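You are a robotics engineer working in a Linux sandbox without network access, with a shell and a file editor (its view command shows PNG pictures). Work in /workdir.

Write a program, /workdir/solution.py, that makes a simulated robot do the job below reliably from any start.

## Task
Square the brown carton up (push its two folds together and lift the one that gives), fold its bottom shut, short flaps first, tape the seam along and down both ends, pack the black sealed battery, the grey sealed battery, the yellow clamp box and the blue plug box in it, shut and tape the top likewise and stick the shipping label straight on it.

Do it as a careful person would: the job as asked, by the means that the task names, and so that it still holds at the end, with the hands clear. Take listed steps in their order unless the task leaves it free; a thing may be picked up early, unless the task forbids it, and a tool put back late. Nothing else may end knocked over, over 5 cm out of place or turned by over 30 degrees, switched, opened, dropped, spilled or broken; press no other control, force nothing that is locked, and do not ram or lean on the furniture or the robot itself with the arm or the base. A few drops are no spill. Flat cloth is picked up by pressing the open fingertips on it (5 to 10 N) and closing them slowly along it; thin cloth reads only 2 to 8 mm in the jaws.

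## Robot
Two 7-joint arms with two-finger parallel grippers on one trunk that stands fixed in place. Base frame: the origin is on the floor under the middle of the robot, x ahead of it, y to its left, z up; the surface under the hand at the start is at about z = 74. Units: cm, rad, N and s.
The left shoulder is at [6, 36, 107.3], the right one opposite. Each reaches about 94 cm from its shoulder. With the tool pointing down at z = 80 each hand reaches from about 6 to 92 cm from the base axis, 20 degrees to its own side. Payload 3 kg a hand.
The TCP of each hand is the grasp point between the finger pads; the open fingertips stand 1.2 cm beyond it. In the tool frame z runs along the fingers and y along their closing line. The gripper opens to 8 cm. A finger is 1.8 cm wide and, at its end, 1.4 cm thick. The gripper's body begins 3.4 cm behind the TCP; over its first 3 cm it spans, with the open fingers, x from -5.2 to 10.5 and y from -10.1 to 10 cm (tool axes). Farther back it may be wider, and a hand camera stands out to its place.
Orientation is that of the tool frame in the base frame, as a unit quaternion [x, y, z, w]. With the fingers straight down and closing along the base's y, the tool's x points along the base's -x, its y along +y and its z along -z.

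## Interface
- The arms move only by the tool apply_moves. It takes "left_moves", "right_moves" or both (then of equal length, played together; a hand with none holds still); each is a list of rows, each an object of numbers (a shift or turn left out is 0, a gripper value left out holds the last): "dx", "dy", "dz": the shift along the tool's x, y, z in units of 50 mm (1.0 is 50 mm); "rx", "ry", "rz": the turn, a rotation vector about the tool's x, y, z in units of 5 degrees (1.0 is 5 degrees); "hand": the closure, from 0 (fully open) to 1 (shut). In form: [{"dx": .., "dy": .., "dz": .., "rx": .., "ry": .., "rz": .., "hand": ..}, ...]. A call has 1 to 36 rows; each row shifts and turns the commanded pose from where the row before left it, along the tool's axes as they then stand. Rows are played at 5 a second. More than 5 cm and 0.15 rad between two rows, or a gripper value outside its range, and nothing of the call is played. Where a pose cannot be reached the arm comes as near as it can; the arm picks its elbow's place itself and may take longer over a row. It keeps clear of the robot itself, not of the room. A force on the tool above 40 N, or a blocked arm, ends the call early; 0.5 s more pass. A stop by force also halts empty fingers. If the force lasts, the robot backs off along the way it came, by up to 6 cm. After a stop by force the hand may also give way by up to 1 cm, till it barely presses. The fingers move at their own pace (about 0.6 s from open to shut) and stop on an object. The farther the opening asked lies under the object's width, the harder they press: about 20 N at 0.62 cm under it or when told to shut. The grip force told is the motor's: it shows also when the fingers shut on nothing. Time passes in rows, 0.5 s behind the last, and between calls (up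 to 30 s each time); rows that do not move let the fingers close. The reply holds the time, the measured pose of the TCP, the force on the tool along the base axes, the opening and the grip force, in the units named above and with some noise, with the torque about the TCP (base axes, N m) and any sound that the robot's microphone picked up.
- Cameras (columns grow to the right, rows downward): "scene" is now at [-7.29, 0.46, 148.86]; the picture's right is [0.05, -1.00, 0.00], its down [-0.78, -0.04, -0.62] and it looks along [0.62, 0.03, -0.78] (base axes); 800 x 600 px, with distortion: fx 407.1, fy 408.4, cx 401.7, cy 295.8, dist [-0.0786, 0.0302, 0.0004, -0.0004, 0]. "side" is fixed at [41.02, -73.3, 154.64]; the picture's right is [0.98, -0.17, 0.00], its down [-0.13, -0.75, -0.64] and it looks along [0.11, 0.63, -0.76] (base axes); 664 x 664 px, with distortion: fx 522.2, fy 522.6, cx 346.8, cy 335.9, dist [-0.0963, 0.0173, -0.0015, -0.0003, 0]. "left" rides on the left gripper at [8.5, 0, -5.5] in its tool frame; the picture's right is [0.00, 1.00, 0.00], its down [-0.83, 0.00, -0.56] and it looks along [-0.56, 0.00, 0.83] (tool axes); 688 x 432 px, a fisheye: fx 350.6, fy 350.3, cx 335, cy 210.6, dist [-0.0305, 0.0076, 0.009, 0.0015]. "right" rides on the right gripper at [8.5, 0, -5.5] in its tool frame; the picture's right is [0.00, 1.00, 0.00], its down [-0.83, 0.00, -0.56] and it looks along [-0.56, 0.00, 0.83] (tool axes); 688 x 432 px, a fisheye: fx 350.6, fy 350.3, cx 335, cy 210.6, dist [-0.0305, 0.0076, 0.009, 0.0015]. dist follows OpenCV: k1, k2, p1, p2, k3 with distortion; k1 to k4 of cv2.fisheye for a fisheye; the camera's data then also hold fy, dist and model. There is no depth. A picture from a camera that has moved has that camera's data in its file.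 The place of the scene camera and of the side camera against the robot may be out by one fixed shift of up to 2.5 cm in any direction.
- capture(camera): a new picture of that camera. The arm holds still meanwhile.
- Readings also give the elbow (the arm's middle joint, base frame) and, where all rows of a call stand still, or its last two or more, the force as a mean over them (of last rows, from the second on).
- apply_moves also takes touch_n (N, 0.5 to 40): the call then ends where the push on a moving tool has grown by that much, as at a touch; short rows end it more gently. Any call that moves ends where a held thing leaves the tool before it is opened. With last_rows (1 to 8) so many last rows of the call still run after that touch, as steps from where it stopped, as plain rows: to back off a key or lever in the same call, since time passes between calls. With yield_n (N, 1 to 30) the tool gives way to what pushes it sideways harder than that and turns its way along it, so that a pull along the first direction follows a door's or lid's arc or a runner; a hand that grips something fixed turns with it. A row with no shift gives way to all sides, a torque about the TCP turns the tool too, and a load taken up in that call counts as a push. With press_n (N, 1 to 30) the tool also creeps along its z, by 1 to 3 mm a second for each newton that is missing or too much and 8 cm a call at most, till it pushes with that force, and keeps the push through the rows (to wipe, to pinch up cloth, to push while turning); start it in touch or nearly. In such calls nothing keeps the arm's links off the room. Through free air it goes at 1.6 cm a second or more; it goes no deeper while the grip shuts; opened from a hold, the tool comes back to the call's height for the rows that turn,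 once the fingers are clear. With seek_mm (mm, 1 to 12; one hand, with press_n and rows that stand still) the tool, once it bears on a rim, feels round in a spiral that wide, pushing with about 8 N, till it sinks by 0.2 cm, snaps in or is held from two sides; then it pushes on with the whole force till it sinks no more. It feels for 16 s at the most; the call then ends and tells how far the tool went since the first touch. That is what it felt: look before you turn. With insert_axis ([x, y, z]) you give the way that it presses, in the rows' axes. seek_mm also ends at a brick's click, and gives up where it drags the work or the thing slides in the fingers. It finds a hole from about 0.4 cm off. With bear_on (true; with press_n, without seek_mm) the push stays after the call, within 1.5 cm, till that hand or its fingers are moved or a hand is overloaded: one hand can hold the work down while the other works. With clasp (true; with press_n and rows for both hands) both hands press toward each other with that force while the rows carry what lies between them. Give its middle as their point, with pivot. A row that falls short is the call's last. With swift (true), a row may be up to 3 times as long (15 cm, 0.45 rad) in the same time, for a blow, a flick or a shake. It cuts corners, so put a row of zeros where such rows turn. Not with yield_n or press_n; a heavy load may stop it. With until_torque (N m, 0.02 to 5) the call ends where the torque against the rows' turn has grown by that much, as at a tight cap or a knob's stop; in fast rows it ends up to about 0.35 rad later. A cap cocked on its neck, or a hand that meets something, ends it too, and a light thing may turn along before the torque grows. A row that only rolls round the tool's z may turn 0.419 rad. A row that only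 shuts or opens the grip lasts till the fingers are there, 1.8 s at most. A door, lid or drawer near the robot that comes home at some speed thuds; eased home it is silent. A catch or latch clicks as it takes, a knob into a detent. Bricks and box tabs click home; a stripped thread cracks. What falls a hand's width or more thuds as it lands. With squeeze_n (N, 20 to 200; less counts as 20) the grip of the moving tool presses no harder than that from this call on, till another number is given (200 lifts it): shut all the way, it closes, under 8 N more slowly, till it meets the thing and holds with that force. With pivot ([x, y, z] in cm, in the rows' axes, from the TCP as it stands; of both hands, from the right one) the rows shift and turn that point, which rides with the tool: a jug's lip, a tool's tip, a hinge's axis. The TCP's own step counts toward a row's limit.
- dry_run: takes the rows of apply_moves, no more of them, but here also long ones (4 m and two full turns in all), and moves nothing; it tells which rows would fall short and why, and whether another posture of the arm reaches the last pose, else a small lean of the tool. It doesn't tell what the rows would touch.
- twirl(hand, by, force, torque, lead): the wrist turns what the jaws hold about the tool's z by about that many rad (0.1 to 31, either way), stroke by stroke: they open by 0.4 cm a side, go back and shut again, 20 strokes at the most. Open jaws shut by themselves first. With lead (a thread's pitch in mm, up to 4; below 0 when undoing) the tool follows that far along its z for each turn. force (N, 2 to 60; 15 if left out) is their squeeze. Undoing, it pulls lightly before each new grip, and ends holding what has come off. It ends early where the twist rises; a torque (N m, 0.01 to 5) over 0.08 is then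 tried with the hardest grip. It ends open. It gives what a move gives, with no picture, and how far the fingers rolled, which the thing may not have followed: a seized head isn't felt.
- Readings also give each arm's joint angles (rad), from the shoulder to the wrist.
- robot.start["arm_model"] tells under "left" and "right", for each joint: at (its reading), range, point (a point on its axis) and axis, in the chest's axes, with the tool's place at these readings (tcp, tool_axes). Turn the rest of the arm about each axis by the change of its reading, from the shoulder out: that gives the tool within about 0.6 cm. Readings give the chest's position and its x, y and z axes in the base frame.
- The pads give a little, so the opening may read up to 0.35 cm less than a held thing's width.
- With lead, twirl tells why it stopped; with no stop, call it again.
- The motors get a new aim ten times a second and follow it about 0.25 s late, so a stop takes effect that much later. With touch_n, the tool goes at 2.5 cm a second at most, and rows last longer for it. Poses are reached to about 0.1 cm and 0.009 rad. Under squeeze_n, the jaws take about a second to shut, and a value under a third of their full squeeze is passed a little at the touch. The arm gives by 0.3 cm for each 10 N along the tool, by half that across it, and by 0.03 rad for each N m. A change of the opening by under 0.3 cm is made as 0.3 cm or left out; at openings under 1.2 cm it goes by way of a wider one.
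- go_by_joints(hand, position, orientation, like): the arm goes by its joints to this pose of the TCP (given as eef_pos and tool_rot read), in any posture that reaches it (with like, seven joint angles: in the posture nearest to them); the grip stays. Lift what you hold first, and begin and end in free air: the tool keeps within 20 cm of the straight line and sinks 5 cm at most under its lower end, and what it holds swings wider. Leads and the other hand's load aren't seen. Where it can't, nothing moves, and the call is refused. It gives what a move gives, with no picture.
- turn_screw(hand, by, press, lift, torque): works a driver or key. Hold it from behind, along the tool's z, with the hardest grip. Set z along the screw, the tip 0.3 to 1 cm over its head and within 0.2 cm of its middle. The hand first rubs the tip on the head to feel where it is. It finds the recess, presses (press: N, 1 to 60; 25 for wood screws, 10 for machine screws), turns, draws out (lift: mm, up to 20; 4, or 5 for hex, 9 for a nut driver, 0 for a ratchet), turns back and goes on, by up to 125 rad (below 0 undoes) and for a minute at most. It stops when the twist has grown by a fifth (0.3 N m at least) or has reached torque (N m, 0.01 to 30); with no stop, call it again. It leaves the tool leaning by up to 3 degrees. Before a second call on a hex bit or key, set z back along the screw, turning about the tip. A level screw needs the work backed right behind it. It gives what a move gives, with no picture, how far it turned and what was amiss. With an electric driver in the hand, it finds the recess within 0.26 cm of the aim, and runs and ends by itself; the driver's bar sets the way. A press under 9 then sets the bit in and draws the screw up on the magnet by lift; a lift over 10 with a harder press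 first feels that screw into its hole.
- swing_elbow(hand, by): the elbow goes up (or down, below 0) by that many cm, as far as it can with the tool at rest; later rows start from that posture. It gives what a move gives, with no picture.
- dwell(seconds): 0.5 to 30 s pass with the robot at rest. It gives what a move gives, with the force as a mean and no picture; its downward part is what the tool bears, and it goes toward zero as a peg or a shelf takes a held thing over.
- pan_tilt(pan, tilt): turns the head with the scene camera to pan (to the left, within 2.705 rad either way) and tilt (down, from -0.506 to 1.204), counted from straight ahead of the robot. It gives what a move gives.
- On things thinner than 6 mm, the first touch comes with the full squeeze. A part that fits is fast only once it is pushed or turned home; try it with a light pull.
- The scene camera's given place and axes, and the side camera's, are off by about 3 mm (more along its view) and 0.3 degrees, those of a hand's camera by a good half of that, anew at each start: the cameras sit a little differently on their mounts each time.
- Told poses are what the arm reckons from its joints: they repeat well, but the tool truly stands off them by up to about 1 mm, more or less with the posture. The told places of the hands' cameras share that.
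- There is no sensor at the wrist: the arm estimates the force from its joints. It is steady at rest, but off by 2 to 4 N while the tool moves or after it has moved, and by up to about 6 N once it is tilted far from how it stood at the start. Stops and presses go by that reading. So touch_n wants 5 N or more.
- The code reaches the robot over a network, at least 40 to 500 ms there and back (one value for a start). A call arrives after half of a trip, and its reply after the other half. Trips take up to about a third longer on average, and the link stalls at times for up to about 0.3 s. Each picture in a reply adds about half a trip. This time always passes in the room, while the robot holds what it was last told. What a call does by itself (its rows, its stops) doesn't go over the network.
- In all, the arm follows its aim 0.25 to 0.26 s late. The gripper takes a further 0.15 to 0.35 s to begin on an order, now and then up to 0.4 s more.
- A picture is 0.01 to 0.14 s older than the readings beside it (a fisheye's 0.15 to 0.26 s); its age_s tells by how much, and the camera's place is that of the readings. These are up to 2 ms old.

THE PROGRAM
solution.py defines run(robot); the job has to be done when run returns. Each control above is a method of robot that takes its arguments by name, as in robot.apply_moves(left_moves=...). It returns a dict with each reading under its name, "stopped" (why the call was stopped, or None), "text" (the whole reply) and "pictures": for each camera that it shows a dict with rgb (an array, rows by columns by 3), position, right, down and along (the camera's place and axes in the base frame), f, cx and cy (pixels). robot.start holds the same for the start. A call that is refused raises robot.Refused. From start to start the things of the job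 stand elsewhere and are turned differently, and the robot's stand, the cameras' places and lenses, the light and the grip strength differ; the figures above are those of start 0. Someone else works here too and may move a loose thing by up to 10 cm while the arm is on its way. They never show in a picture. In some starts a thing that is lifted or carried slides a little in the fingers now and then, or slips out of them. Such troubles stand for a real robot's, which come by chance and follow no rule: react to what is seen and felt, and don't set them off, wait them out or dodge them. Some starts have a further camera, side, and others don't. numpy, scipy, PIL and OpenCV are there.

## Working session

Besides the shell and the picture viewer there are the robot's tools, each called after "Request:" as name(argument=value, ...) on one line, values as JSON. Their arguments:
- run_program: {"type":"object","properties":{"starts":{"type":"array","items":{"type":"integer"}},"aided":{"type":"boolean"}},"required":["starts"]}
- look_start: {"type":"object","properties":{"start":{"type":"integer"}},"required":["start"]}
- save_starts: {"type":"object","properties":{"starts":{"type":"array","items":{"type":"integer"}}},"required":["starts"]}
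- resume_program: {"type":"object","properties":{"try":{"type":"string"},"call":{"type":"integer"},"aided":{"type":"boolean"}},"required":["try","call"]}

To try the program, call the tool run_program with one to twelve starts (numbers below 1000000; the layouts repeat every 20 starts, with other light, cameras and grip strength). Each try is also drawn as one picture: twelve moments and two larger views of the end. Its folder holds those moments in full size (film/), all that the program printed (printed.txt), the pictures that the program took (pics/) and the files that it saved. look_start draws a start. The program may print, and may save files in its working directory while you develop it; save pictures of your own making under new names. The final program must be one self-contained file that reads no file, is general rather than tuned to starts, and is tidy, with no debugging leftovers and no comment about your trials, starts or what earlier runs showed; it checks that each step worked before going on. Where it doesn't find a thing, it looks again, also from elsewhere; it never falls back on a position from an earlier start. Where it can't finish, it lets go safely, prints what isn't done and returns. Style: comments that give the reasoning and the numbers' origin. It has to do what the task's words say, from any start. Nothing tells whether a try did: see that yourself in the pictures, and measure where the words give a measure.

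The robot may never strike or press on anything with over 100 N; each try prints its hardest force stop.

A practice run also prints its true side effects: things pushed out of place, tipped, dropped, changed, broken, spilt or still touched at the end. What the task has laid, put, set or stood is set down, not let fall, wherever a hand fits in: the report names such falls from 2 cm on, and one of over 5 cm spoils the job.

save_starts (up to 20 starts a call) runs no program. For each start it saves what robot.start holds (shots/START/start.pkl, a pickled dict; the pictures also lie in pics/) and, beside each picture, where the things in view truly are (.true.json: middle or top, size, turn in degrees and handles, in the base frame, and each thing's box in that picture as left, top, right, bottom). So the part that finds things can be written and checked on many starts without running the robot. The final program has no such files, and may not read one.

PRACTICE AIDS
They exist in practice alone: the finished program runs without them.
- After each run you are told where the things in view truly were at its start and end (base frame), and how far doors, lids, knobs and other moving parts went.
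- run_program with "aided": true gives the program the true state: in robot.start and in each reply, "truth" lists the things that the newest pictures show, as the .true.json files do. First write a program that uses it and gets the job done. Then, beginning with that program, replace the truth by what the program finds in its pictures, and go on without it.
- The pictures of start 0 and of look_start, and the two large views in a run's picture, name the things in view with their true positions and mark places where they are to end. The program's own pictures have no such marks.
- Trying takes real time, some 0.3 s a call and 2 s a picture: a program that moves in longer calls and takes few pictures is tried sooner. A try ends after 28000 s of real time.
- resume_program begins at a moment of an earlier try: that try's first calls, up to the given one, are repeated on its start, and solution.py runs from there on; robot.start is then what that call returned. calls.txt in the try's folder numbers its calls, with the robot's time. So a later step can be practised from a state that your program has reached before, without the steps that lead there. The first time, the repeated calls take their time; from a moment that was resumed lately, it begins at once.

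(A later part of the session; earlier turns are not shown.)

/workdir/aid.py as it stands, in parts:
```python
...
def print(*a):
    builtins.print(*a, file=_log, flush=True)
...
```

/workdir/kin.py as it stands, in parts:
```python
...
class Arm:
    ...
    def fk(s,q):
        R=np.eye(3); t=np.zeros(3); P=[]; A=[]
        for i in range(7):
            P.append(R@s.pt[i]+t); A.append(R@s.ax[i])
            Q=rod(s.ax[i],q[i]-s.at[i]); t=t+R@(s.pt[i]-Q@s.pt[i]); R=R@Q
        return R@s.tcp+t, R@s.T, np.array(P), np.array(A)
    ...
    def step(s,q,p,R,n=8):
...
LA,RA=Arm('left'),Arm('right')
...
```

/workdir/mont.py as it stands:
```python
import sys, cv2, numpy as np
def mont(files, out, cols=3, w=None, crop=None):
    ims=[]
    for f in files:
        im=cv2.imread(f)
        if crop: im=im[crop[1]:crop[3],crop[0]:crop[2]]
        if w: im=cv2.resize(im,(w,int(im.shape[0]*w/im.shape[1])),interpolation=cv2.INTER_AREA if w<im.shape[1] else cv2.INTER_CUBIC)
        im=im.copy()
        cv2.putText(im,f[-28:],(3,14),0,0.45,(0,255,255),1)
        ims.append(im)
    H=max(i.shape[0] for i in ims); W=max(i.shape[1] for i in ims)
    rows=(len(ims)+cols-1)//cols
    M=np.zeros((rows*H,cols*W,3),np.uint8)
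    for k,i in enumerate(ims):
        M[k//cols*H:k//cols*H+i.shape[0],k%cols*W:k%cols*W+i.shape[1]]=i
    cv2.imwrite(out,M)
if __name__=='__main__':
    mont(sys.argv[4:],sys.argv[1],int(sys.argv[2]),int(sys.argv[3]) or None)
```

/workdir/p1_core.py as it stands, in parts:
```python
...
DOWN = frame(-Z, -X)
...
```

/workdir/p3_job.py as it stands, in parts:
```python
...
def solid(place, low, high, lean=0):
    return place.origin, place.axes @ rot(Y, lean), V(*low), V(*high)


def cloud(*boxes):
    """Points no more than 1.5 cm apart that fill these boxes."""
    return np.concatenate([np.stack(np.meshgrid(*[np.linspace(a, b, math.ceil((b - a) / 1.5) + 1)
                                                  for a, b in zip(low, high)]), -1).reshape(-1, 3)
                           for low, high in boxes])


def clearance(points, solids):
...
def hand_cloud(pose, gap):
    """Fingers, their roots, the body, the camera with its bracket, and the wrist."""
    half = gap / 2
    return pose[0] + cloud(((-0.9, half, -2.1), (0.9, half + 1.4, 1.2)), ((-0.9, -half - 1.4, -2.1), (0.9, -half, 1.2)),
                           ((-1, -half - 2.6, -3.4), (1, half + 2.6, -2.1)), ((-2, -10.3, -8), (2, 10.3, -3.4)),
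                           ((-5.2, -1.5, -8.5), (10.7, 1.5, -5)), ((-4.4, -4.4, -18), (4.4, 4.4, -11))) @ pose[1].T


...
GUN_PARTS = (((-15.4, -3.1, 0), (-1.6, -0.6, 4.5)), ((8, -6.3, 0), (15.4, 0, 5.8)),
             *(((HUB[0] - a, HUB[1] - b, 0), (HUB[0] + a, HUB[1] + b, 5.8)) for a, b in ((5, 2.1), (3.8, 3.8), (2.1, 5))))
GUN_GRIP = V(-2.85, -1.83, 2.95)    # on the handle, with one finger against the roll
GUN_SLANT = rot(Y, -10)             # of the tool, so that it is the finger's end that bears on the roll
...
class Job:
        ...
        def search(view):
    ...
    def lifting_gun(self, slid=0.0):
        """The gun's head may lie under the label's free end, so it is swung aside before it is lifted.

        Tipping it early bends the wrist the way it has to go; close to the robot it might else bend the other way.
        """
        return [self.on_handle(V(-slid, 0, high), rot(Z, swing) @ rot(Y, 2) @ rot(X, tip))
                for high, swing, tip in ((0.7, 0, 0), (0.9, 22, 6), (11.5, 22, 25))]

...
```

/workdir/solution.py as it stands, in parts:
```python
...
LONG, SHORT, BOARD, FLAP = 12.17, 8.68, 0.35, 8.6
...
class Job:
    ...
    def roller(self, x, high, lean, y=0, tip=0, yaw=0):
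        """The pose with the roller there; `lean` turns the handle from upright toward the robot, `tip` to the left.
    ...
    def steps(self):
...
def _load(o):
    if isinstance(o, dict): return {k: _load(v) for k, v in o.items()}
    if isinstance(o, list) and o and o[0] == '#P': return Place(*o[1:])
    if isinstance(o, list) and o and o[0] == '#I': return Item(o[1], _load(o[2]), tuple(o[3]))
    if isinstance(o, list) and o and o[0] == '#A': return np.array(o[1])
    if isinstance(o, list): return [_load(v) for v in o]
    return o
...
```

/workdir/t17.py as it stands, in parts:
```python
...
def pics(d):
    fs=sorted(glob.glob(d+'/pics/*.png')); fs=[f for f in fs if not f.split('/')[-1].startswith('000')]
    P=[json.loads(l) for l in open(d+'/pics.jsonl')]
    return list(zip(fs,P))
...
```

```bash
cd /workdir && cat > t32.py <<'E'
import kin, glob, json, os, sys
from kin import RA
os.chdir('/tmp'); exec(open('/workdir/solution.py').read())
def job(run,st):
    r=[r for r in map(json.loads,open(glob.glob('/workdir/runs/'+run+'*')[0]+'/steps.jsonl')) if r['step']==st][0]
    j=Job.__new__(Job); vars(j).update(_load(r['state'])); j.askew=0; j.home=j.gun; return j
def show(j,way,q,v=True):
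    q=RA.step(np.array(q,float),*way[0],n=20)[0]; p,R=way[0]; m=9; o=[]
    for a,B in way[1:]:
        w=Rotation.from_matrix(R.T@B).as_rotvec(); n=max(1,math.ceil(np.linalg.norm(a-p)/3),math.ceil(np.linalg.norm(w)/.14))
        for k in range(1,n+1):
            q,e,r=RA.step(q,p+(a-p)*k/n,R@Rotation.from_rotvec(w*k/n).as_matrix()); o.append(q[5])
            if v: print('  ',np.round(q,2),'%.1f'%e, np.round(RA.fk(q)[2][3]))
        p,R=a,B
    return np.round(o,2)
if __name__=='__main__':
  j=job('130_start191',4); top=j.crease+1.5*BOARD; x=-12.6
  way=[j.roller(x-4.2,top-5,35,-5,10,6),j.roller(-16, top - 4, 35, -15, 32, 16), j.roller(-8, 12, 42, -23, 50, 20)]
  show(j,way,[-1.3,0.5,2.3,2.7,2.4,0.4,-0.4])
  print(); show(j,way,[0.8,-0.4,0.1,2.8,2.2,0.8,-0.0])
E
python3 t32.py
```

```text
   [-1.13  0.67  2.14  2.67  2.19  0.18 -0.4 ] 0.0 [ 19. -48. 135.]
   [-1.05  0.79  2.11  2.67  2.06 -0.02 -0.34] 0.0 [ 22. -49. 133.]
   [-0.93  0.95  2.05  2.64  2.02 -0.28 -0.39] 0.0 [ 26. -51. 129.]
   [-0.89  0.98  2.02  2.58  2.2  -0.42 -0.62] 0.0 [ 27. -50. 128.]
   [-0.89  0.94  1.96  2.54  2.31 -0.45 -0.84] 0.0 [ 27. -50. 128.]
   [-0.9   0.9   1.9   2.52  2.36 -0.49 -0.98] 0.0 [ 27. -49. 129.]
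   [-0.89  0.87  1.84  2.5   2.38 -0.52 -1.09] 0.0 [ 26. -49. 129.]
   [-0.88  0.82  1.78  2.49  2.39 -0.54 -1.18] 0.0 [ 26. -48. 130.]

   [ 0.85 -0.39  0.11  2.78  2.04  0.68  0.1 ] 0.0 [  2. -39. 140.]
   [ 0.87 -0.44  0.1   2.8   1.86  0.63  0.22] 0.0 [  2. -40. 139.]
   [ 0.86 -0.48  0.1   2.83  1.67  0.6   0.35] 0.0 [  1. -41. 139.]
   [ 0.84 -0.52  0.11  2.86  1.47  0.61  0.49] 0.0 [ -0. -42. 139.]
   [ 0.78 -0.5   0.12  2.86  1.37  0.61  0.47] 0.0 [ -0. -41. 139.]
   [ 0.72 -0.47  0.14  2.87  1.29  0.61  0.44] 0.0 [  0. -40. 139.]
   [ 0.66 -0.43  0.16  2.87  1.21  0.59  0.41] 0.0 [  1. -39. 139.]
   [ 0.6  -0.39  0.18  2.87  1.14  0.57  0.37] 0.0 [  1. -37. 140.]
```

```bash
cd /workdir && cat > t33.py <<'E'
exec(open('/workdir/t32.py').read().split("if __name__")[0])
G=(cloud(*GUN_PARTS)-GUN_GRIP)@(DOWN@GUN_SLANT)
def interp(way,n=6):
    for a,b in zip(way,way[1:]):
        r=Rotation.from_matrix(a[1].T@b[1]).as_rotvec()
        for t in np.arange(1,n+1)/n: yield a[0]+(b[0]-a[0])*t, a[1]@Rotation.from_rotvec(r*t).as_matrix()
cases=[('130_start191',4,[-1.3,0.3,2.3,2.7,2.5,0.8,-0.4]),('130_start188',4,[-1.3,0.3,2.1,2.7,2.4,0.8,-0.5]),('130_start188',8,[-0.6,0.5,1.4,2.7,2.4,0.9,-0.9]),('130_start189',4,[0.7,-0.2,0.2,2.7,2.4,0.9,-0.2]),('130_start198',8,[-0.3,-0.2,1.3,2.8,2.6,1.2,-0.3])]
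J=[job(r,s) for r,s,_ in cases]
def test(f):
  for j,(r,s,q) in zip(J,cases):
    top=j.crease+1.5*BOARD; x=-13
    way=[j.roller(x-1,top-6.3,37)]+f(j,x,top)
    box=[solid(j.box,(-12.4,-8.9,0),(12.4,8.9,top))]
    cl=[clearance(np.vstack([p+G@a.T,hand_cloud((p,a),2.2)]),box) for p,a in interp(way[1:])]
    o=show(j,way+j.lifting_gun()[-1:],q,False)
    print(r,s,'min j6 %.2f'%o.min(),'end',o[-1],'clear',np.round(np.reshape(cl,(-1,6)).min(1),1),'tcp',[np.round(w[0]).astype(int).tolist() for w in way[2:]])
  print()
test(lambda j,x,top:[j.roller(x - 3.6, top - 6, 38),j.roller(x-4.2,top-5,35,-5,10,6),j.roller(-16, top - 4, 35, -15, 32, 16), j.roller(-8, 12, 42, -23, 50, 20),j.roller(0, 12, 50, -28, 60, 20)])
test(lambda j,x,top:[j.roller(x - 3.6, top - 6, 38),j.roller(x-4.6,top-5,35,-5,4,14),j.roller(-18, top - 4, 35, -11, 12, 28),j.roller(-16, top - 4, 35, -17, 32, 28), j.roller(-8, 12, 42, -23, 50, 22),j.roller(0, 12, 50, -28, 60, 20)])
test(lambda j,x,top:[j.roller(x - 3.6, top - 6, 38),j.roller(x-4.6,top-5,35,-5,4,14),j.roller(-17, top - 4, 35, -14, 16, 28), j.roller(-8, 12, 42, -23, 50, 22),j.roller(0, 12, 50, -28, 60, 20)])
test(lambda j,x,top:[j.roller(x - 3.6, top - 6, 38),j.roller(x-4.6,top-5,35,-5,4,14),j.roller(-17, top - 4, 35, -14, 16, 35), j.roller(-8, 12, 42, -23, 50, 25),j.roller(0, 12, 50, -28, 60, 20)])
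E
python3 t33.py
```

```text
130_start191 4 min j6 -0.58 end -0.58 clear [-0.4 -0.4  0.7  1.7] tcp [[27, 5, 103], [27, -1, 102], [31, -8, 95], [37, -13, 93]]
130_start188 4 min j6 -0.58 end -0.58 clear [-0.4 -0.4  0.7  1.7] tcp [[28, 4, 103], [28, -2, 102], [33, -9, 95], [39, -14, 93]]
130_start188 8 min j6 -0.58 end -0.58 clear [-0.4 -0.4  2.1  7.5] tcp [[27, 4, 95], [27, -2, 94], [32, -9, 95], [38, -14, 93]]
130_start189 4 min j6 0.49 end 0.89 clear [-0.4 -0.4  0.7  1.7] tcp [[23, 6, 103], [22, 0, 102], [27, -7, 95], [33, -12, 93]]
130_start198 8 min j6 -0.58 end -0.58 clear [-0.4 -0.4  2.1  7.5] tcp [[27, 4, 95], [27, -2, 94], [32, -8, 95], [38, -14, 93]]

130_start191 4 min j6 0.23 end 1.12 clear [-0.4 -0.1  1.4  1.2  1.8] tcp [[27, 2, 104], [26, -4, 104], [25, -5, 102], [31, -8, 95], [37, -13, 93]]
130_start188 4 min j6 0.27 end 0.91 clear [-0.4 -0.1  1.4  1.2  1.8] tcp [[28, 1, 104], [27, -5, 104], [27, -6, 102], [32, -9, 95], [39, -14, 93]]
130_start188 8 min j6 0.34 end 0.89 clear [-0.4 -0.1  1.4  3.7  7.5] tcp [[27, 1, 95], [26, -5, 96], [26, -6, 94], [31, -9, 95], [38, -14, 93]]
130_start189 4 min j6 0.54 end 0.89 clear [-0.4 -0.1  1.4  1.2  1.8] tcp [[23, 3, 104], [21, -3, 104], [21, -4, 102], [27, -7, 95], [33, -12, 93]]
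130_start198 8 min j6 0.33 end 1.15 clear [-0.4 -0.1  1.4  3.7  7.5] tcp [[27, 2, 95], [26, -4, 96], [26, -6, 94], [31, -9, 95], [38, -14, 93]]

130_start191 4 min j6 0.22 end 1.1 clear [-0.4 -0.2  1.4  1.8] tcp [[27, 2, 104], [26, -6, 104], [31, -8, 95], [37, -13, 93]]
130_start188 4 min j6 0.28 end 0.9 clear [-0.4 -0.2  1.4  1.8] tcp [[28, 1, 104], [27, -7, 104], [32, -9, 95], [39, -14, 93]]
130_start188 8 min j6 0.34 end 0.89 clear [-0.4 -0.2  1.6  7.5] tcp [[27, 1, 95], [27, -7, 96], [31, -9, 95], [38, -14, 93]]
130_start189 4 min j6 0.53 end 0.89 clear [-0.4 -0.2  1.4  1.8] tcp [[23, 3, 104], [22, -5, 104], [27, -7, 95], [33, -12, 93]]
130_start198 8 min j6 0.33 end 1.15 clear [-0.4 -0.2  1.6  7.5] tcp [[27, 2, 95], [27, -6, 96], [31, -9, 95], [38, -14, 93]]

130_start191 4 min j6 0.24 end 1.1 clear [-0.4 -0.2  1.4  2. ] tcp [[27, 2, 104], [26, -7, 104], [31, -9, 95], [37, -13, 93]]
130_start188 4 min j6 0.29 end 0.91 clear [-0.4 -0.2  1.4  2. ] tcp [[28, 1, 104], [28, -8, 104], [32, -10, 95], [39, -14, 93]]
130_start188 8 min j6 0.34 end 0.9 clear [-0.4 -0.2  1.5  7.5] tcp [[27, 1, 95], [27, -8, 96], [31, -10, 95], [38, -14, 93]]
130_start189 4 min j6 0.54 end 0.89 clear [-0.4 -0.2  1.4  2. ] tcp [[23, 3, 104], [22, -6, 104], [26, -8, 95], [33, -12, 93]]
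130_start198 8 min j6 0.33 end 1.15 clear [-0.4 -0.2  1.5  7.5] tcp [[27, 2, 95], [27, -7, 96], [31, -9, 95], [38, -14, 93]]
```

```bash
cd /workdir && for r in 130_start190 129_start171; do echo $r; awk '/=== STEP 4/,/=== STEP 5/' runs/$r/log.txt | grep -B22 -A8 -E "run_tape.*snap" | sed -E 's/ [fkrl][bt]=-?[0-9]+//g' | cut -c1-210 | head -32; done
```

```text
130_start190
 380.4 start_tape:1002 R[69.4,7.8,103.0] F[1,4,-7] g2.2/45N   
 380.4 gun_in_han:951 PIC ['right']
       > gun_in_hand [1.4 0. ]
 381.5 feel:988 R[69.2,7.7,102.9] F[0,2,-6] g2.2/45N   
 382.3 feel:988 R[68.8,7.7,102.9] F[-0,2,-6] g2.2/44N   
 383.1 feel:988 R[68.5,7.7,102.9] F[-0,2,-6] g2.2/45N   
 384.0 feel:988 R[68.2,7.6,102.9] F[-0,2,-6] g2.2/44N   
 384.8 feel:988 R[67.9,7.7,102.9] F[0,3,-7] g2.2/45N   
 385.6 feel:988 R[67.6,7.7,102.9] F[4,3,-6] g2.2/45N   
       > feel (array([13.32,  0.  , 11.82]), np.True_, array([13.55,  0.  , 11.75]))
 386.5 feel:988 R[67.4,7.6,103.0] F[5,3,-7] g2.2/45N   
       > feel (array([12.92,  0.  , 11.82]), np.True_, array([13.5 , -0.09, 11.75]))
 388.3 start_tape:1013 R[67.2,7.7,106.3] F[6,3,-8] g2.2/44N  rip 
 391.9 start_tape:1020 R[64.1,7.9,111.9] F[-1,3,-7] g2.2/44N  rip 
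 392.8 feel:988 R[64.1,7.9,111.6] F[-0,2,-6] g2.2/45N   
 393.6 feel:988 R[64.1,7.9,111.3] F[-0,2,-5] g2.2/45N   
 394.5 feel:988 R[64.1,7.9,111.3] F[0,2,1] g2.2/44N  rip 
       > feel (array([11.65,  0.  , 19.8 ]), np.True_, array([11.56,  0.11, 20.02]))
 397.5 run_tape:1040 R[56.0,7.8,111.3] F[2,3,4] g2.2/44N  J[-0.2,0.3,0.8,2.0,1.7,0.9,0.7] rip, rip 
 400.4 run_tape:1043 L[49.9,14.2,97.7] F[1,-1,-1] g8.0  J[0.7,-0.1,-0.4,2.5,1.0,0.8,-2.0]  
 401.8 run_tape:1045 L[49.8,14.2,94.6] F[1,-3,-1] g8.0  J[0.7,0.0,-0.4,2.5,1.1,0.7,-2.1]  
 403.5 run_tape:1046 L[49.9,13.5,94.3] F[-3,2,16] g8.0   
 411.3 run_tape:1049 R[32.3,8.0,107.8] F[0,3,3] g2.2/44N  J[-0.0,-0.5,0.9,2.7,2.4,1.1,-0.1] snap 
 415.6 run_tape:1049 R[23.2,7.2,101.5] F[-1,4,-7] g2.2/44N  J[0.0,-0.6,1.2,2.9,2.8,1.2,-0.5]  
 415.6 gun_in_han:951 PIC ['right']
       > gun_in_hand [0.6 0. ]
 416.9 end_tape:1064 R[23.3,7.2,101.9] F[0,3,-8] g2.2/45N  J[0.0,-0.6,1.1,2.9,2.8,1.2,-0.5]  
 418.0 feel:988 R[23.8,7.2,102.0] F[-0,2,-7] g2.2/44N   
 419.0 feel:988 R[24.1,7.2,101.9] F[-3,2,-7] g2.2/45N   
 419.8 feel:988 R[24.3,7.2,102.0] F[-7,2,-6] g2.2/44N   
       > feel (array([-13.18,   0.  ,  18.02]), np.True_, array([-13.59,  -0.1 ,  17.64]))
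129_start171
       > gun_in_hand [-1.3  0. ]
 370.4 feel:988 R[69.3,7.2,103.0] F[-0,2,-5] g2.2/33N B[51.9,6.8,92.1]/-178 Gh[-0.0,-0.1,0.1]/-16/t90 w=88  
 371.2 feel:988 R[68.9,7.3,103.0] F[0,2,-6] g2.2/33N B[51.9,6.8,92.1]/-178 Gh[-0.0,-0.1,0.1]/-15/t90 w=88  
 372.1 feel:988 R[68.6,7.3,103.0] F[2,2,-6] g2.2/33N B[51.9,6.8,92.1]/-178 Gh[0.0,-0.0,0.1]/-15/t90 w=88  
 373.0 feel:988 R[68.3,7.3,102.9] F[1,2,-4] g2.2/32N B[51.9,6.8,92.1]/-178 Gh[-0.0,-0.1,0.1]/-16/t90 w=88  
 373.9 feel:988 R[67.9,7.3,103.0] F[1,1,-5] g2.2/32N B[51.9,6.8,92.1]/-178 Gh[-0.1,-0.1,0.1]/-14/t90 w=88  
 374.8 feel:988 R[67.7,7.3,103.1] F[3,2,-5] g2.2/33N B[51.9,6.8,92.1]/-178 Gh[-0.0,-0.1,0.1]/-10/t90 w=88  
       > feel (array([13.24,  0.  , 11.82]), np.True_, array([1.361e+01, 1.000e-02, 1.189e+01]))
 375.6 feel:988 R[67.4,7.2,103.1] F[6,2,-5] g2.2/33N B[51.9,6.8,92.1]/-178 Gh[-0.0,-0.0,0.1]/-9/t90 w=88  
 376.6 feel:988 R[67.3,7.3,103.1] F[6,2,-5] g2.2/32N B[51.9,6.8,92.1]/-178 Gh[0.0,0.0,0.1]/-10/t90 w=88  
       > feel (array([12.64,  0.  , 11.82]), np.True_, array([13.34, -0.11, 11.9 ]))
 378.5 start_tape:1011 R[67.1,7.3,106.5] F[3,3,-5] g2.2/33N B[51.9,6.8,92.1]/-178 w=88 rip 
 382.2 start_tape:1018 R[64.3,7.6,112.0] F[1,2,-5] g2.2/33N B[51.9,6.8,92.1]/-178 rip 
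 383.1 feel:988 R[64.2,7.6,111.7] F[-0,1,-6] g2.2/33N B[51.9,6.8,92.1]/-178 Gh[-0.1,-0.1,0.1]/-3/t90  
 384.0 feel:988 R[64.3,7.6,111.4] F[-1,1,-3] g2.2/33N B[51.9,6.8,92.1]/-178 Gh[-0.0,-0.1,0.1]/-2/t90  
 384.9 feel:988 R[64.3,7.5,111.4] F[-0,1,3] g2.2/32N  rip 
       > feel (array([11.71,  0.  , 19.76]), np.True_, array([11.69,  0.04, 20.07]))
 388.0 run_tape:1038 R[56.1,7.7,111.4] F[1,2,5] g2.2/33N B[51.9,6.8,92.1]/-178 Gh[-0.0,-0.1,0.1]/-1/t90 J[-1.6,-0.3,2.0,2.1,2.0,1.2,0.8] rip, rip 
 390.9 run_tape:1041 L[50.1,14.3,97.9] F[-2,2,-1] g8.0 B[51.9,6.8,92.1]/-178 Gh[-0.0,-0.0,0.0]/-1/t90 w=88 J[0.5,-0.1,-0.2,2.5,1.0,0.8,-2.0]  
 392.4 run_tape:1043 L[50.0,14.2,94.6] F[-1,3,-0] g8.0 B[51.9,6.8,92.1]/-178 Gh[-0.0,-0.1,0.0]/-1/t90 w=88 J[0.5,0.0,-0.2,2.5,1.0,0.7,-2.1]  
 394.1 run_tape:1044 L[50.1,13.8,94.4] F[-5,6,12] g8.0 B[51.9,6.5,92.1]/-178 Gh[-0.1,-0.1,0.0]/-3/t90 w=88  
 401.9 run_tape:1047 R[32.0,8.3,107.5] F[1,1,2] g2.2/32N B[51.9,6.4,92.1]/-178 Gh[0.0,0.1,0.1]/-2/t90 w=88 J[-1.4,0.4,2.4,2.6,2.5,0.7,-0.6] rip 
 406.0 run_tape:1047 R[23.3,7.7,101.7] F[-0,2,-5] g2.2/33N B[51.9,6.4,92.1]/-178 Gh[-0.1,-0.1,0.1]/1/t90 w=88 J[-1.3,0.3,2.4,2.8,2.7,0.9,-1.1] snap 
 406.0 gun_in_han:951 PIC ['right']
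       > gun_in_hand [-0.8  0. ]
 407.6 end_tape:1062 R[23.4,7.8,102.0] F[-1,3,-6] g2.2/32N B[51.9,6.4,92.1]/-178 w=88 J[-1.3,0.3,2.4,2.8,2.7,0.9,-1.1]  
 408.6 feel:988 R[23.9,7.7,102.0] F[0,2,-5] g2.2/33N B[51.9,6.4,92.1]/-178 Gh[-0.1,-0.1,0.1]/1/t90 w=88  
 409.8 feel:988 R[24.3,7.7,102.0] F[-3,1,-4] g2.2/32N B[52.0,6.4,92.1]/-178 Gh[-0.0,-0.2,0.1]/1/t90 w=88  
 410.7 feel:988 R[24.5,7.8,102.0] F[-6,2,-4] g2.2/33N B[52.1,6.4,92.1]/-178 Gh[-0.1,-0.1,0.1]/1/t90 w=88  
 411.6 feel:988 R[24.6,7.8,102.1] F[-7,2,-3] g2.2/33N   
       > feel (array([-12.81,   0.  ,  18.02]), np.True_, array([-13.31,  -0.1 ,  17.77]))
```

```bash
cd /workdir && cat > t34.py <<'E'
import sys,json,glob,os
d=glob.glob('runs/'+sys.argv[1]+'*')[0]
P=[json.loads(l) for l in open(d+'/pics.jsonl')]; F=sorted(glob.glob(d+'/pics/*.png'),key=lambda f:int(os.path.basename(f).split('_')[0]))[-len(P):]
print(' '.join(f for f,p in zip(F,P) if float(sys.argv[2])<=p['t']<=float(sys.argv[3]) and (len(sys.argv)<5 or p['at'].startswith(sys.argv[4]))))
E
grep -n "taped" runs/130_start190/log.txt | cut -c1-100 | head -5;  grep -n "taped" runs/129_start171/log.txt | cut -c1-100 | head -5; python3 mont.py v/a.png 2 688 $(python3 t34.py 130_start190 400 475 taped | cut -d' ' -f1-2) $(python3 t34.py 129_start171 400 475 taped | cut -d' ' -f1-2)
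```

```text
303: 470.1 taped:1092 L[68.9,12.1,102.8] F[-0,-1,-1] g8.0 R[38.1,1.3,102.8] F[-0,0,-2] g8.0  J[0.5,0
304: 470.1 taped:1095 PIC ['left']
305: 470.1 taped:1095 PIC ['right']
306:       > taped False
325: 491.6 taped:1092 L[68.8,12.0,102.9] F[0,-1,-1] g8.0 R[37.9,1.3,102.8] F[-0,-1,-1] g8.0  J[0.5,0
305: 465.4 taped:1090 L[68.3,12.7,102.9] F[1,2,-0] g8.0 R[37.4,2.4,102.8] F[-1,1,-1] g8.0  J[0.4,0.4
306: 465.4 taped:1093 PIC ['left']
307: 465.4 taped:1093 PIC ['right']
308:       > taped False
326: 486.9 taped:1090 L[68.4,12.8,102.8] F[-0,0,-0] g8.0 R[37.6,2.4,102.8] F[-3,1,1] g8.0  J[0.5,0.4Traceback (most recent call last):
  File "/workdir/t34.py", line 4, in <module>
    print(' '.join(f for f,p in zip(F,P) if float(sys.argv[2])<=p['t']<=float(sys.argv[3]) and (len(sys.argv)<5 or p['at'].startswith(sys.argv[4]))))
          ~~~~~~~~^^^^^^^^^^^^^^^^^^^^^^^^^^^^^^^^^^^^^^^^^^^^^^^^^^^^^^^^^^^^^^^^^^^^^^^^^^^^^^^^^^^^^^^^^^^^^^^^^^^^^^^^^^^^^^^^^^^^^^^^^^^^^^^^^^
  File "/workdir/t34.py", line 4, in <genexpr>
    print(' '.join(f for f,p in zip(F,P) if float(sys.argv[2])<=p['t']<=float(sys.argv[3]) and (len(sys.argv)<5 or p['at'].startswith(sys.argv[4]))))
                                            ^^^^^^^^^^^^^^^^^^^^^^^^^^^^^^^^^^^^^^^^^^^^^^
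TypeError: '<=' not supported between instances of 'float' and 'NoneType'
Traceback (most recent call last):
  File "/workdir/t34.py", line 4, in <module>
    print(' '.join(f for f,p in zip(F,P) if float(sys.argv[2])<=p['t']<=float(sys.argv[3]) and (len(sys.argv)<5 or p['at'].startswith(sys.argv[4]))))
          ~~~~~~~~^^^^^^^^^^^^^^^^^^^^^^^^^^^^^^^^^^^^^^^^^^^^^^^^^^^^^^^^^^^^^^^^^^^^^^^^^^^^^^^^^^^^^^^^^^^^^^^^^^^^^^^^^^^^^^^^^^^^^^^^^^^^^^^^^^
  File "/workdir/t34.py", line 4, in <genexpr>
    print(' '.join(f for f,p in zip(F,P) if float(sys.argv[2])<=p['t']<=float(sys.argv[3]) and (len(sys.argv)<5 or p['at'].startswith(sys.argv[4]))))
                                            ^^^^^^^^^^^^^^^^^^^^^^^^^^^^^^^^^^^^^^^^^^^^^^
TypeError: '<=' not supported between instances of 'float' and 'NoneType'
Traceback (most recent call last):
  File "/workdir/mont.py", line 18, in <module>
    mont(sys.argv[4:],sys.argv[1],int(sys.argv[2]),int(sys.argv[3]) or None)
    ~~~~^^^^^^^^^^^^^^^^^^^^^^^^^^^^^^^^^^^^^^^^^^^^^^^^^^^^^^^^^^^^^^^^^^^^
  File "/workdir/mont.py", line 11, in mont
    H=max(i.shape[0] for i in ims); W=max(i.shape[1] for i in ims)
ValueError: max() iterable argument is empty
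```

View /workdir/v/a.png

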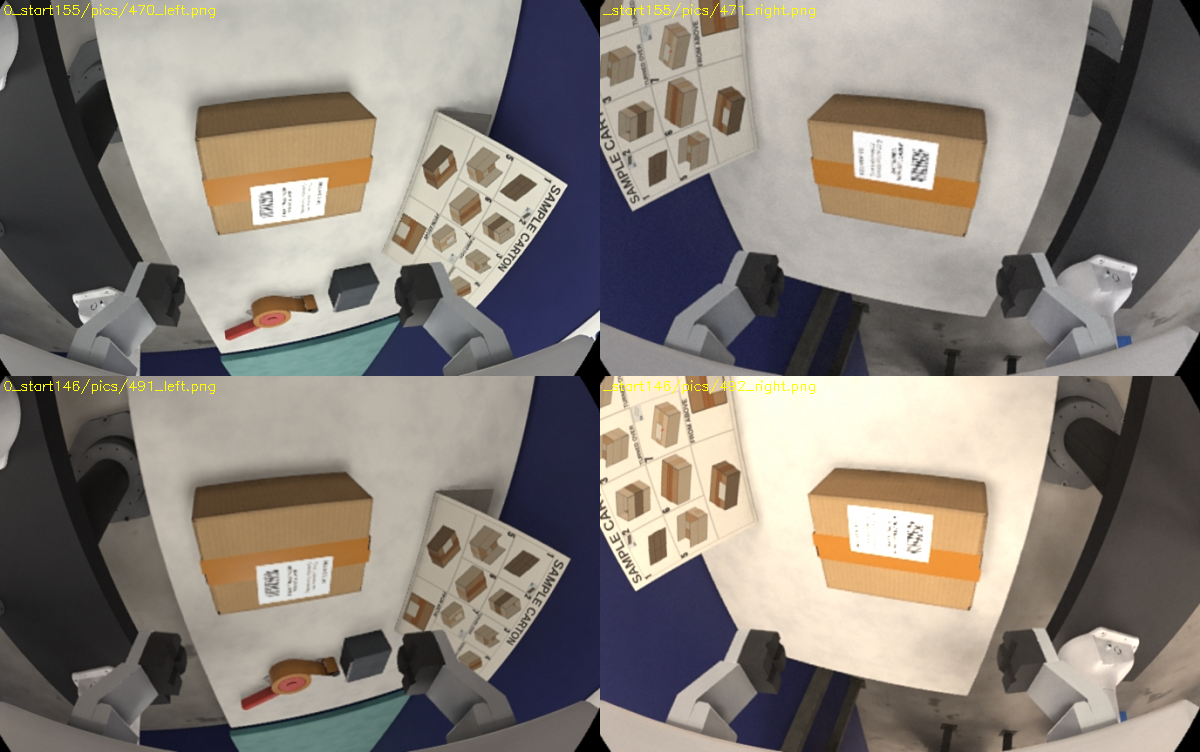

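```bash
cd /workdir && cat > t34.py <<'E'
import sys,json,glob,os
d=glob.glob('runs/'+sys.argv[1]+'*')[0]
P=[json.loads(l) for l in open(d+'/pics.jsonl')]; F=sorted(glob.glob(d+'/pics/*.png'),key=lambda f:int(os.path.basename(f).split('_')[0]))[-len(P):]
print(' '.join([f for f,p in zip(F,P) if p['at'].startswith(sys.argv[2])][int(sys.argv[3]):int(sys.argv[4])]))
E
python3 mont.py v/a.png 2 600 $(python3 t34.py 130_start190 taped 0 2) $(python3 t34.py 129_start171 taped 0 2)
```

```text
(no output)
```

View /workdir/v/a.png

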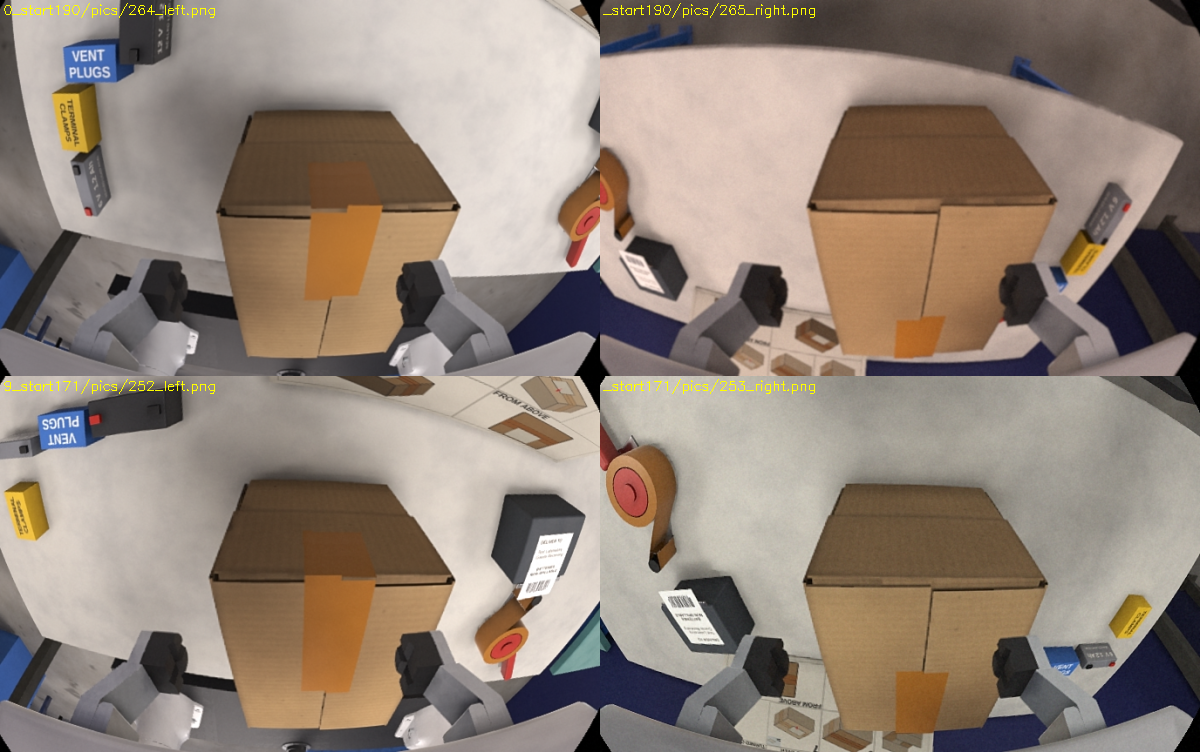

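```bash
cd /workdir && cat > t35.py <<'E'
import glob,re,sys
for pre in sys.argv[1:]:
  for d in sorted(glob.glob('runs/'+pre+'*')):
    L=open(d+'/log.txt').read().split('\n'); step=0; box=None; B=None; row=None
    for i,l in enumerate(L):
        if l.startswith('=== STEP'): step=l.split()[2]
        m=re.search(r'see_box \(\((.*?) deg',l)
        if m:
            if row: print(*row,'after',m[1]); row=None
            box=m[1]
        m=re.search(r'B\[([\d.]+,[\d.]+),[\d.]+\]/(-?\d+)',l)
        if m: B=m[1]+'/'+m[2]
        if 'run_tape' in l and ' R[' in l and 'feel' in L[i-1] and step=='4':
            y=[re.search(r'L\[[\d.]+,([\d.]+),([\d.]+)\] F(\S+)',x) for x in L[i+2:i+4]]
            b=[re.search(r'B\[([\d.]+,[\d.]+),[\d.]+\]/(-?\d+)',x) for x in (L[i+3],L[i+4])]
            row=[d[5:],'est',box,'true',B,'->',*[x[1]+'/'+x[2] if x else '-' for x in b],'dy %.1f'%(float(y[1][1])-float(y[0][1])),y[1][3],'Fz',re.search(r'F\[.*?,.*?,(.*?)\]',l)[1],re.search(r'F\[.*?,.*?,(.*?)\]',L[i+4])[1],'rips',L[i+4].count('rip'),L[i+5].count('rip'),'SNAP'*('snap' in L[i+4]+L[i+5])]
E
python3 t35.py 129 130 | sed 's/_start/ /; s/, /,/g'
```

```text
129 161 est 52.2,7.2,-0.2 true 52.1,7.2/-180 -> 52.1,6.9/-180 52.1,6.8/-180 dy -0.5 [-4,3,14] Fz 4 0 rips 4 1  after 52.4,7.1,0.3
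129 163 est 51.6,7.7,-1.1 true 52.0,7.5/179 -> 52.0,7.3/179 52.0,7.1/179 dy -0.4 [-4,5,11] Fz 2 2 rips 4 1  after 52.6,7.9,3.9
129 164 est 52.0,7.2,-0.2 true 52.4,7.1/-180 -> 52.4,6.7/-180 52.4,6.6/-180 dy -0.5 [-1,2,14] Fz 5 5 rips 4 1  after 52.4,7.0,0.8
129 166 est 51.8,7.2,-1.1 true 52.0,7.2/-180 -> 52.1,7.0/180 52.1,6.8/180 dy -0.4 [-2,5,13] Fz 6 6 rips 4 1  after 52.0,6.9,0.2
129 167 est 51.5,7.7,-0.0 true 51.6,6.6/-178 -> 51.7,6.4/-178 51.7,6.3/-178 dy -0.5 [-3,4,13] Fz -2 2 rips 3 0  after 52.9,7.8,9.4
129 167 est 52.9,7.8,9.4 true 53.0,7.1/-171 -> 53.1,7.0/-171 53.1,6.8/-171 dy -0.4 [-2,5,12] Fz 1 -0 rips 4 1  after 53.1,7.5,10.0
129 169 est 52.2,8.1,0.3 true 52.4,8.1/-180 -> 52.4,8.0/-180 52.4,7.7/-180 dy -0.5 [-4,3,13] Fz 3 4 rips 4 1  after 52.5,7.8,0.7
129 171 est 51.9,7.9,-1.4 true 51.9,6.8/-178 -> 51.9,6.5/-178 51.9,6.4/-178 dy -0.4 [-5,6,12] Fz 5 2 rips 1 0 SNAP after 52.9,7.5,7.9
129 171 est 53.0,7.6,8.1 true 53.1,7.1/-172 -> 53.1,7.0/-172 53.1,6.8/-172 dy -0.3 [-4,6,11] Fz 4 5 rips 4 1  after 53.3,7.3,8.7
129 172 est 48.1,7.4,1.3 true 48.0,7.0/-179 -> 48.0,6.6/-179 48.0,6.5/-179 dy -0.5 [-4,4,13] Fz 8 5 rips 4 1  after 48.5,6.9,1.4
129 174 est 51.3,7.5,-2.9 true 51.6,7.4/178 -> 51.6,6.9/178 51.6,6.8/178 dy -0.6 [-4,4,15] Fz 5 8 rips 4 1  after 51.7,7.1,-1.9
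129 176 est 52.0,7.1,-0.3 true 52.4,7.1/180 -> 52.5,6.9/180 52.5,6.7/180 dy -0.5 [-7,2,16] Fz 5 5 rips 4 1  after 52.3,6.9,0.0
129 177 est 51.5,7.0,-1.0 true 51.8,7.1/-180 -> 51.8,6.7/-180 51.8,6.6/-180 dy -0.5 [-6,3,14] Fz 2 1 rips 4 1  after 51.7,6.9,0.4
129 179 est 51.6,7.6,-2.1 true 51.8,7.6/178 -> 51.8,7.3/178 51.8,7.2/178 dy -0.6 [-2,4,13] Fz 5 2 rips 4 1  after 51.8,7.5,-1.4
130 180 est 52.0,7.0,-0.2 true None -> - - dy -0.5 [-3,4,13] Fz 4 6 rips 4 1  after 52.4,6.6,0.6
130 182 est 52.1,7.2,0.5 true None -> - - dy -0.6 [-4,2,16] Fz 6 4 rips 4 1  after 52.4,6.9,0.7
130 185 est 52.9,7.1,-0.4 true None -> - - dy -0.5 [-4,3,14] Fz 3 5 rips 4 1  after 53.2,6.9,0.4
130 188 est 52.9,6.9,-0.0 true None -> - - dy -0.6 [-4,4,12] Fz 5 4 rips 4 1  after 53.3,6.9,0.7
130 189 est 47.4,8.7,-0.6 true None -> - - dy -0.6 [-2,4,13] Fz 6 6 rips 4 1  after 47.7,8.4,-0.4
130 190 est 51.8,7.9,-0.2 true None -> - - dy -0.7 [-3,2,16] Fz 4 3 rips 0 0 SNAP after 53.5,6.7,8.5
130 190 est 53.4,6.7,8.2 true None -> - - dy -0.7 [-3,1,17] Fz 2 4 rips 4 1  after 53.9,6.1,9.2
130 191 est 51.3,8.0,-3.2 true None -> - - dy -0.5 [-3,2,16] Fz 6 4 rips 4 1  after 51.6,7.8,-1.2
130 191 est 51.6,7.8,-1.2 true None -> - - dy -0.5 [-4,2,15] Fz 6 4 rips 4 1  after 51.8,7.1,-1.8
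130 193 est 51.9,7.6,-0.3 true None -> - - dy -0.6 [-7,3,14] Fz 6 6 rips 4 1  after 52.3,7.5,0.5
130 194 est 47.7,7.4,-0.6 true None -> - - dy -0.4 [-3,5,13] Fz 8 -1 rips 4 1  after 47.9,7.4,-0.1
130 195 est 52.1,7.4,0.6 true None -> - - dy -0.7 [-4,3,16] Fz 2 4 rips 4 1  after 52.4,7.2,1.0
130 196 est 51.3,7.3,-0.5 true None -> - - dy -0.4 [-5,2,16] Fz 6 4 rips 4 1  after 51.6,7.3,0.4
130 198 est 51.8,7.4,-0.7 true None -> - - dy -0.6 [-2,2,15] Fz 2 5 rips 4 1  after 51.9,7.1,0.1
```

```bash
cd /workdir && for r in 129_start171 129_start167 129_start163; do echo $r; awk '/=== STEP 3/,/=== STEP 5/' runs/$r/log.txt | grep -E "see_box|refine|fold:7[12]|run_tape" | head -24 | sed -E 's/ J\[[^ ]*//; s/Gh?\[[^ ]* //' | cut -c1-200 | tail -19 | head -14; done
```

```text
129_start171
 307.9 fold:716 L[50.0,10.1,94.5] F[-3,4,4] g0.0 B[51.9,7.8,92.1]/179 ft=3 kb=-34 w=87  
 309.6 fold:717 L[50.0,9.8,94.4] F[-5,4,15] g0.0 B[51.9,7.4,92.1]/179 kb=-34 w=87  
 314.2 fold:718 R[56.1,4.2,94.5] F[-1,2,3] g2.4 B[52.0,7.5,92.1]/180 kb=88 kt=3 w=87  
 320.9 fold:719 L[50.2,9.8,94.4] F[-2,4,16] g0.0 R[56.1,4.2,94.5] F[-1,2,2] g2.4 B[52.0,7.5,92.1]/180 kt=3 w=87  
 324.1 fold:721 L[49.9,16.1,105.7] F[-2,2,-0] g0.0 R[56.1,-3.1,108.5] F[-1,3,-1] g2.4 B[51.8,7.6,92.1]/180 fb=53 kb=51 w=88  
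       > refine [51.9  7.9 -1.4  1.4 53.5 50.9 89.  89. ] fit 0.66
       > see_box ((51.9, 7.9, -1.4 deg), array([54., 51., 89., 89.]), 'B[51.8,7.6,92.1]/180 fb=53 kb=51 w=88')
       > refine [ 39.6 -35.6  34.7] fit 0.99
       > refine [ 39.6 -35.6  34.7] fit 0.99
 355.0 run_tape:1032 L[44.5,8.0,101.3] F[-1,2,2] g8.0 B[51.8,7.6,92.1]/180 fb=53 kb=51 w=88  
 357.5 run_tape:1033 L[44.5,7.9,94.9] F[-1,2,6] g7.9 B[51.7,7.1,92.1]/-178 fb=85 ft=2 kb=87  
 359.2 run_tape:1034 L[44.6,7.7,94.4] F[-4,4,13] g7.9 B[51.8,6.9,92.1]/-178  
 388.0 run_tape:1038 R[56.1,7.7,111.4] F[1,2,5] g2.2/33N B[51.9,6.8,92.1]/-178 rip, rip 
 390.9 run_tape:1041 L[50.1,14.3,97.9] F[-2,2,-1] g8.0 B[51.9,6.8,92.1]/-178 w=88  
129_start167
 316.0 fold:716 L[50.0,10.0,94.6] F[-2,1,6] g0.0 B[51.6,7.5,92.1]/180 fb=88 ft=3 kb=-34 w=88  
 317.6 fold:717 L[50.0,9.6,94.3] F[-4,3,14] g0.0 B[51.6,7.1,92.1]/180 kb=-34 w=88  
 322.2 fold:718 R[56.0,4.1,94.5] F[2,-2,5] g2.4 B[51.7,7.2,92.1]/-180 kb=88 kt=3 w=88  
 328.8 fold:719 L[50.1,9.6,94.3] F[-3,3,16] g0.0 R[56.0,4.1,94.5] F[2,-2,4] g2.4 B[51.7,7.2,92.1]/-180 kt=3 w=88  
 331.8 fold:721 L[49.9,15.9,105.7] F[1,2,3] g0.0 R[56.0,-3.3,108.6] F[-1,-0,-3] g2.4 B[51.5,7.3,92.1]/180 fb=53 ft=2 kb=51 w=88  
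       > refine [51.5  7.7 -0.   1.5 52.9 50.4 89.  89. ] fit 0.83
       > see_box ((51.5, 7.7, -0.0 deg), array([53., 50., 89., 89.]), 'B[51.5,7.3,92.1]/180 fb=53 ft=2 kb=51 w=88')
       > refine [ 39.7 -45.6  32.2] fit 0.99
       > refine [ 39.7 -45.6  32.2] fit 0.99
 357.5 run_tape:1032 L[44.1,7.6,101.3] F[-1,2,1] g8.0 B[51.5,7.3,92.1]/180 fb=53 kb=51 w=88  
 359.9 run_tape:1033 L[44.1,7.6,94.9] F[-3,1,9] g8.0 B[51.5,6.9,92.1]/-178 fb=84 ft=2 kb=86  
 361.5 run_tape:1034 L[44.1,7.4,94.4] F[-5,4,9] g8.0 B[51.5,6.7,92.1]/-178  
 390.2 run_tape:1038 R[55.7,7.7,111.4] F[0,-0,-2] g2.2/35N B[51.6,6.6,92.1]/-178 rip, rip 
 393.0 run_tape:1041 L[49.6,14.1,97.9] F[-2,2,1] g8.0 B[51.6,6.7,92.1]/-178 w=88  
129_start163
 324.6 fold:716 L[49.9,9.9,94.6] F[-1,2,6] g0.0 B[51.8,7.7,92.1]/179 fb=88 ft=4 kb=-34 w=87  
 326.3 fold:717 L[49.9,9.5,94.3] F[-4,3,16] g0.0 B[51.8,7.4,92.1]/179 ft=2 kb=-34 w=87  
 330.9 fold:718 R[55.9,4.1,94.5] F[0,1,3] g2.4 B[52.0,7.4,92.1]/179 kb=88 kt=3 w=87  
 337.6 fold:719 L[50.0,9.4,94.3] F[-1,-1,17] g0.0 R[55.9,4.0,94.5] F[0,1,2] g2.4   
 340.7 fold:721 L[49.9,15.9,105.7] F[-1,1,1] g0.0 R[55.8,-3.4,108.6] F[-1,2,-2] g2.4 B[51.8,7.7,92.1]/179 fb=53 ft=2 kb=50 w=88  
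       > refine [51.6  7.7 -1.1  0.3 52.8 50.2 89.  89. ] fit 0.79
       > see_box ((51.6, 7.7, -1.1 deg), array([53., 50., 89., 89.]), 'B[51.8,7.7,92.1]/179 fb=53 ft=2 kb=50 w=88')
       > refine [ 39.8 -41.1  35.1] fit 1.00
       > refine [ 39.8 -41.1  35.1] fit 1.00
 368.2 run_tape:1032 L[44.1,7.7,101.4] F[-0,-0,1] g7.9 B[51.8,7.7,92.1]/179 fb=53 kb=50 w=88  
 370.7 run_tape:1033 L[44.2,7.8,94.8] F[-1,2,8] g7.9 B[51.8,7.9,92.1]/179 fb=85 kb=85  
 372.4 run_tape:1034 L[44.2,7.5,94.3] F[-4,3,10] g7.9 B[51.8,7.7,92.1]/179 kt=2  
 401.0 run_tape:1038 R[55.9,7.5,111.4] F[1,2,2] g2.2/21N B[52.0,7.5,92.1]/179 kt=3 rip, rip 
 403.9 run_tape:1041 L[49.9,14.0,97.9] F[-0,3,2] g7.9 B[52.0,7.5,92.1]/179 w=88  
```

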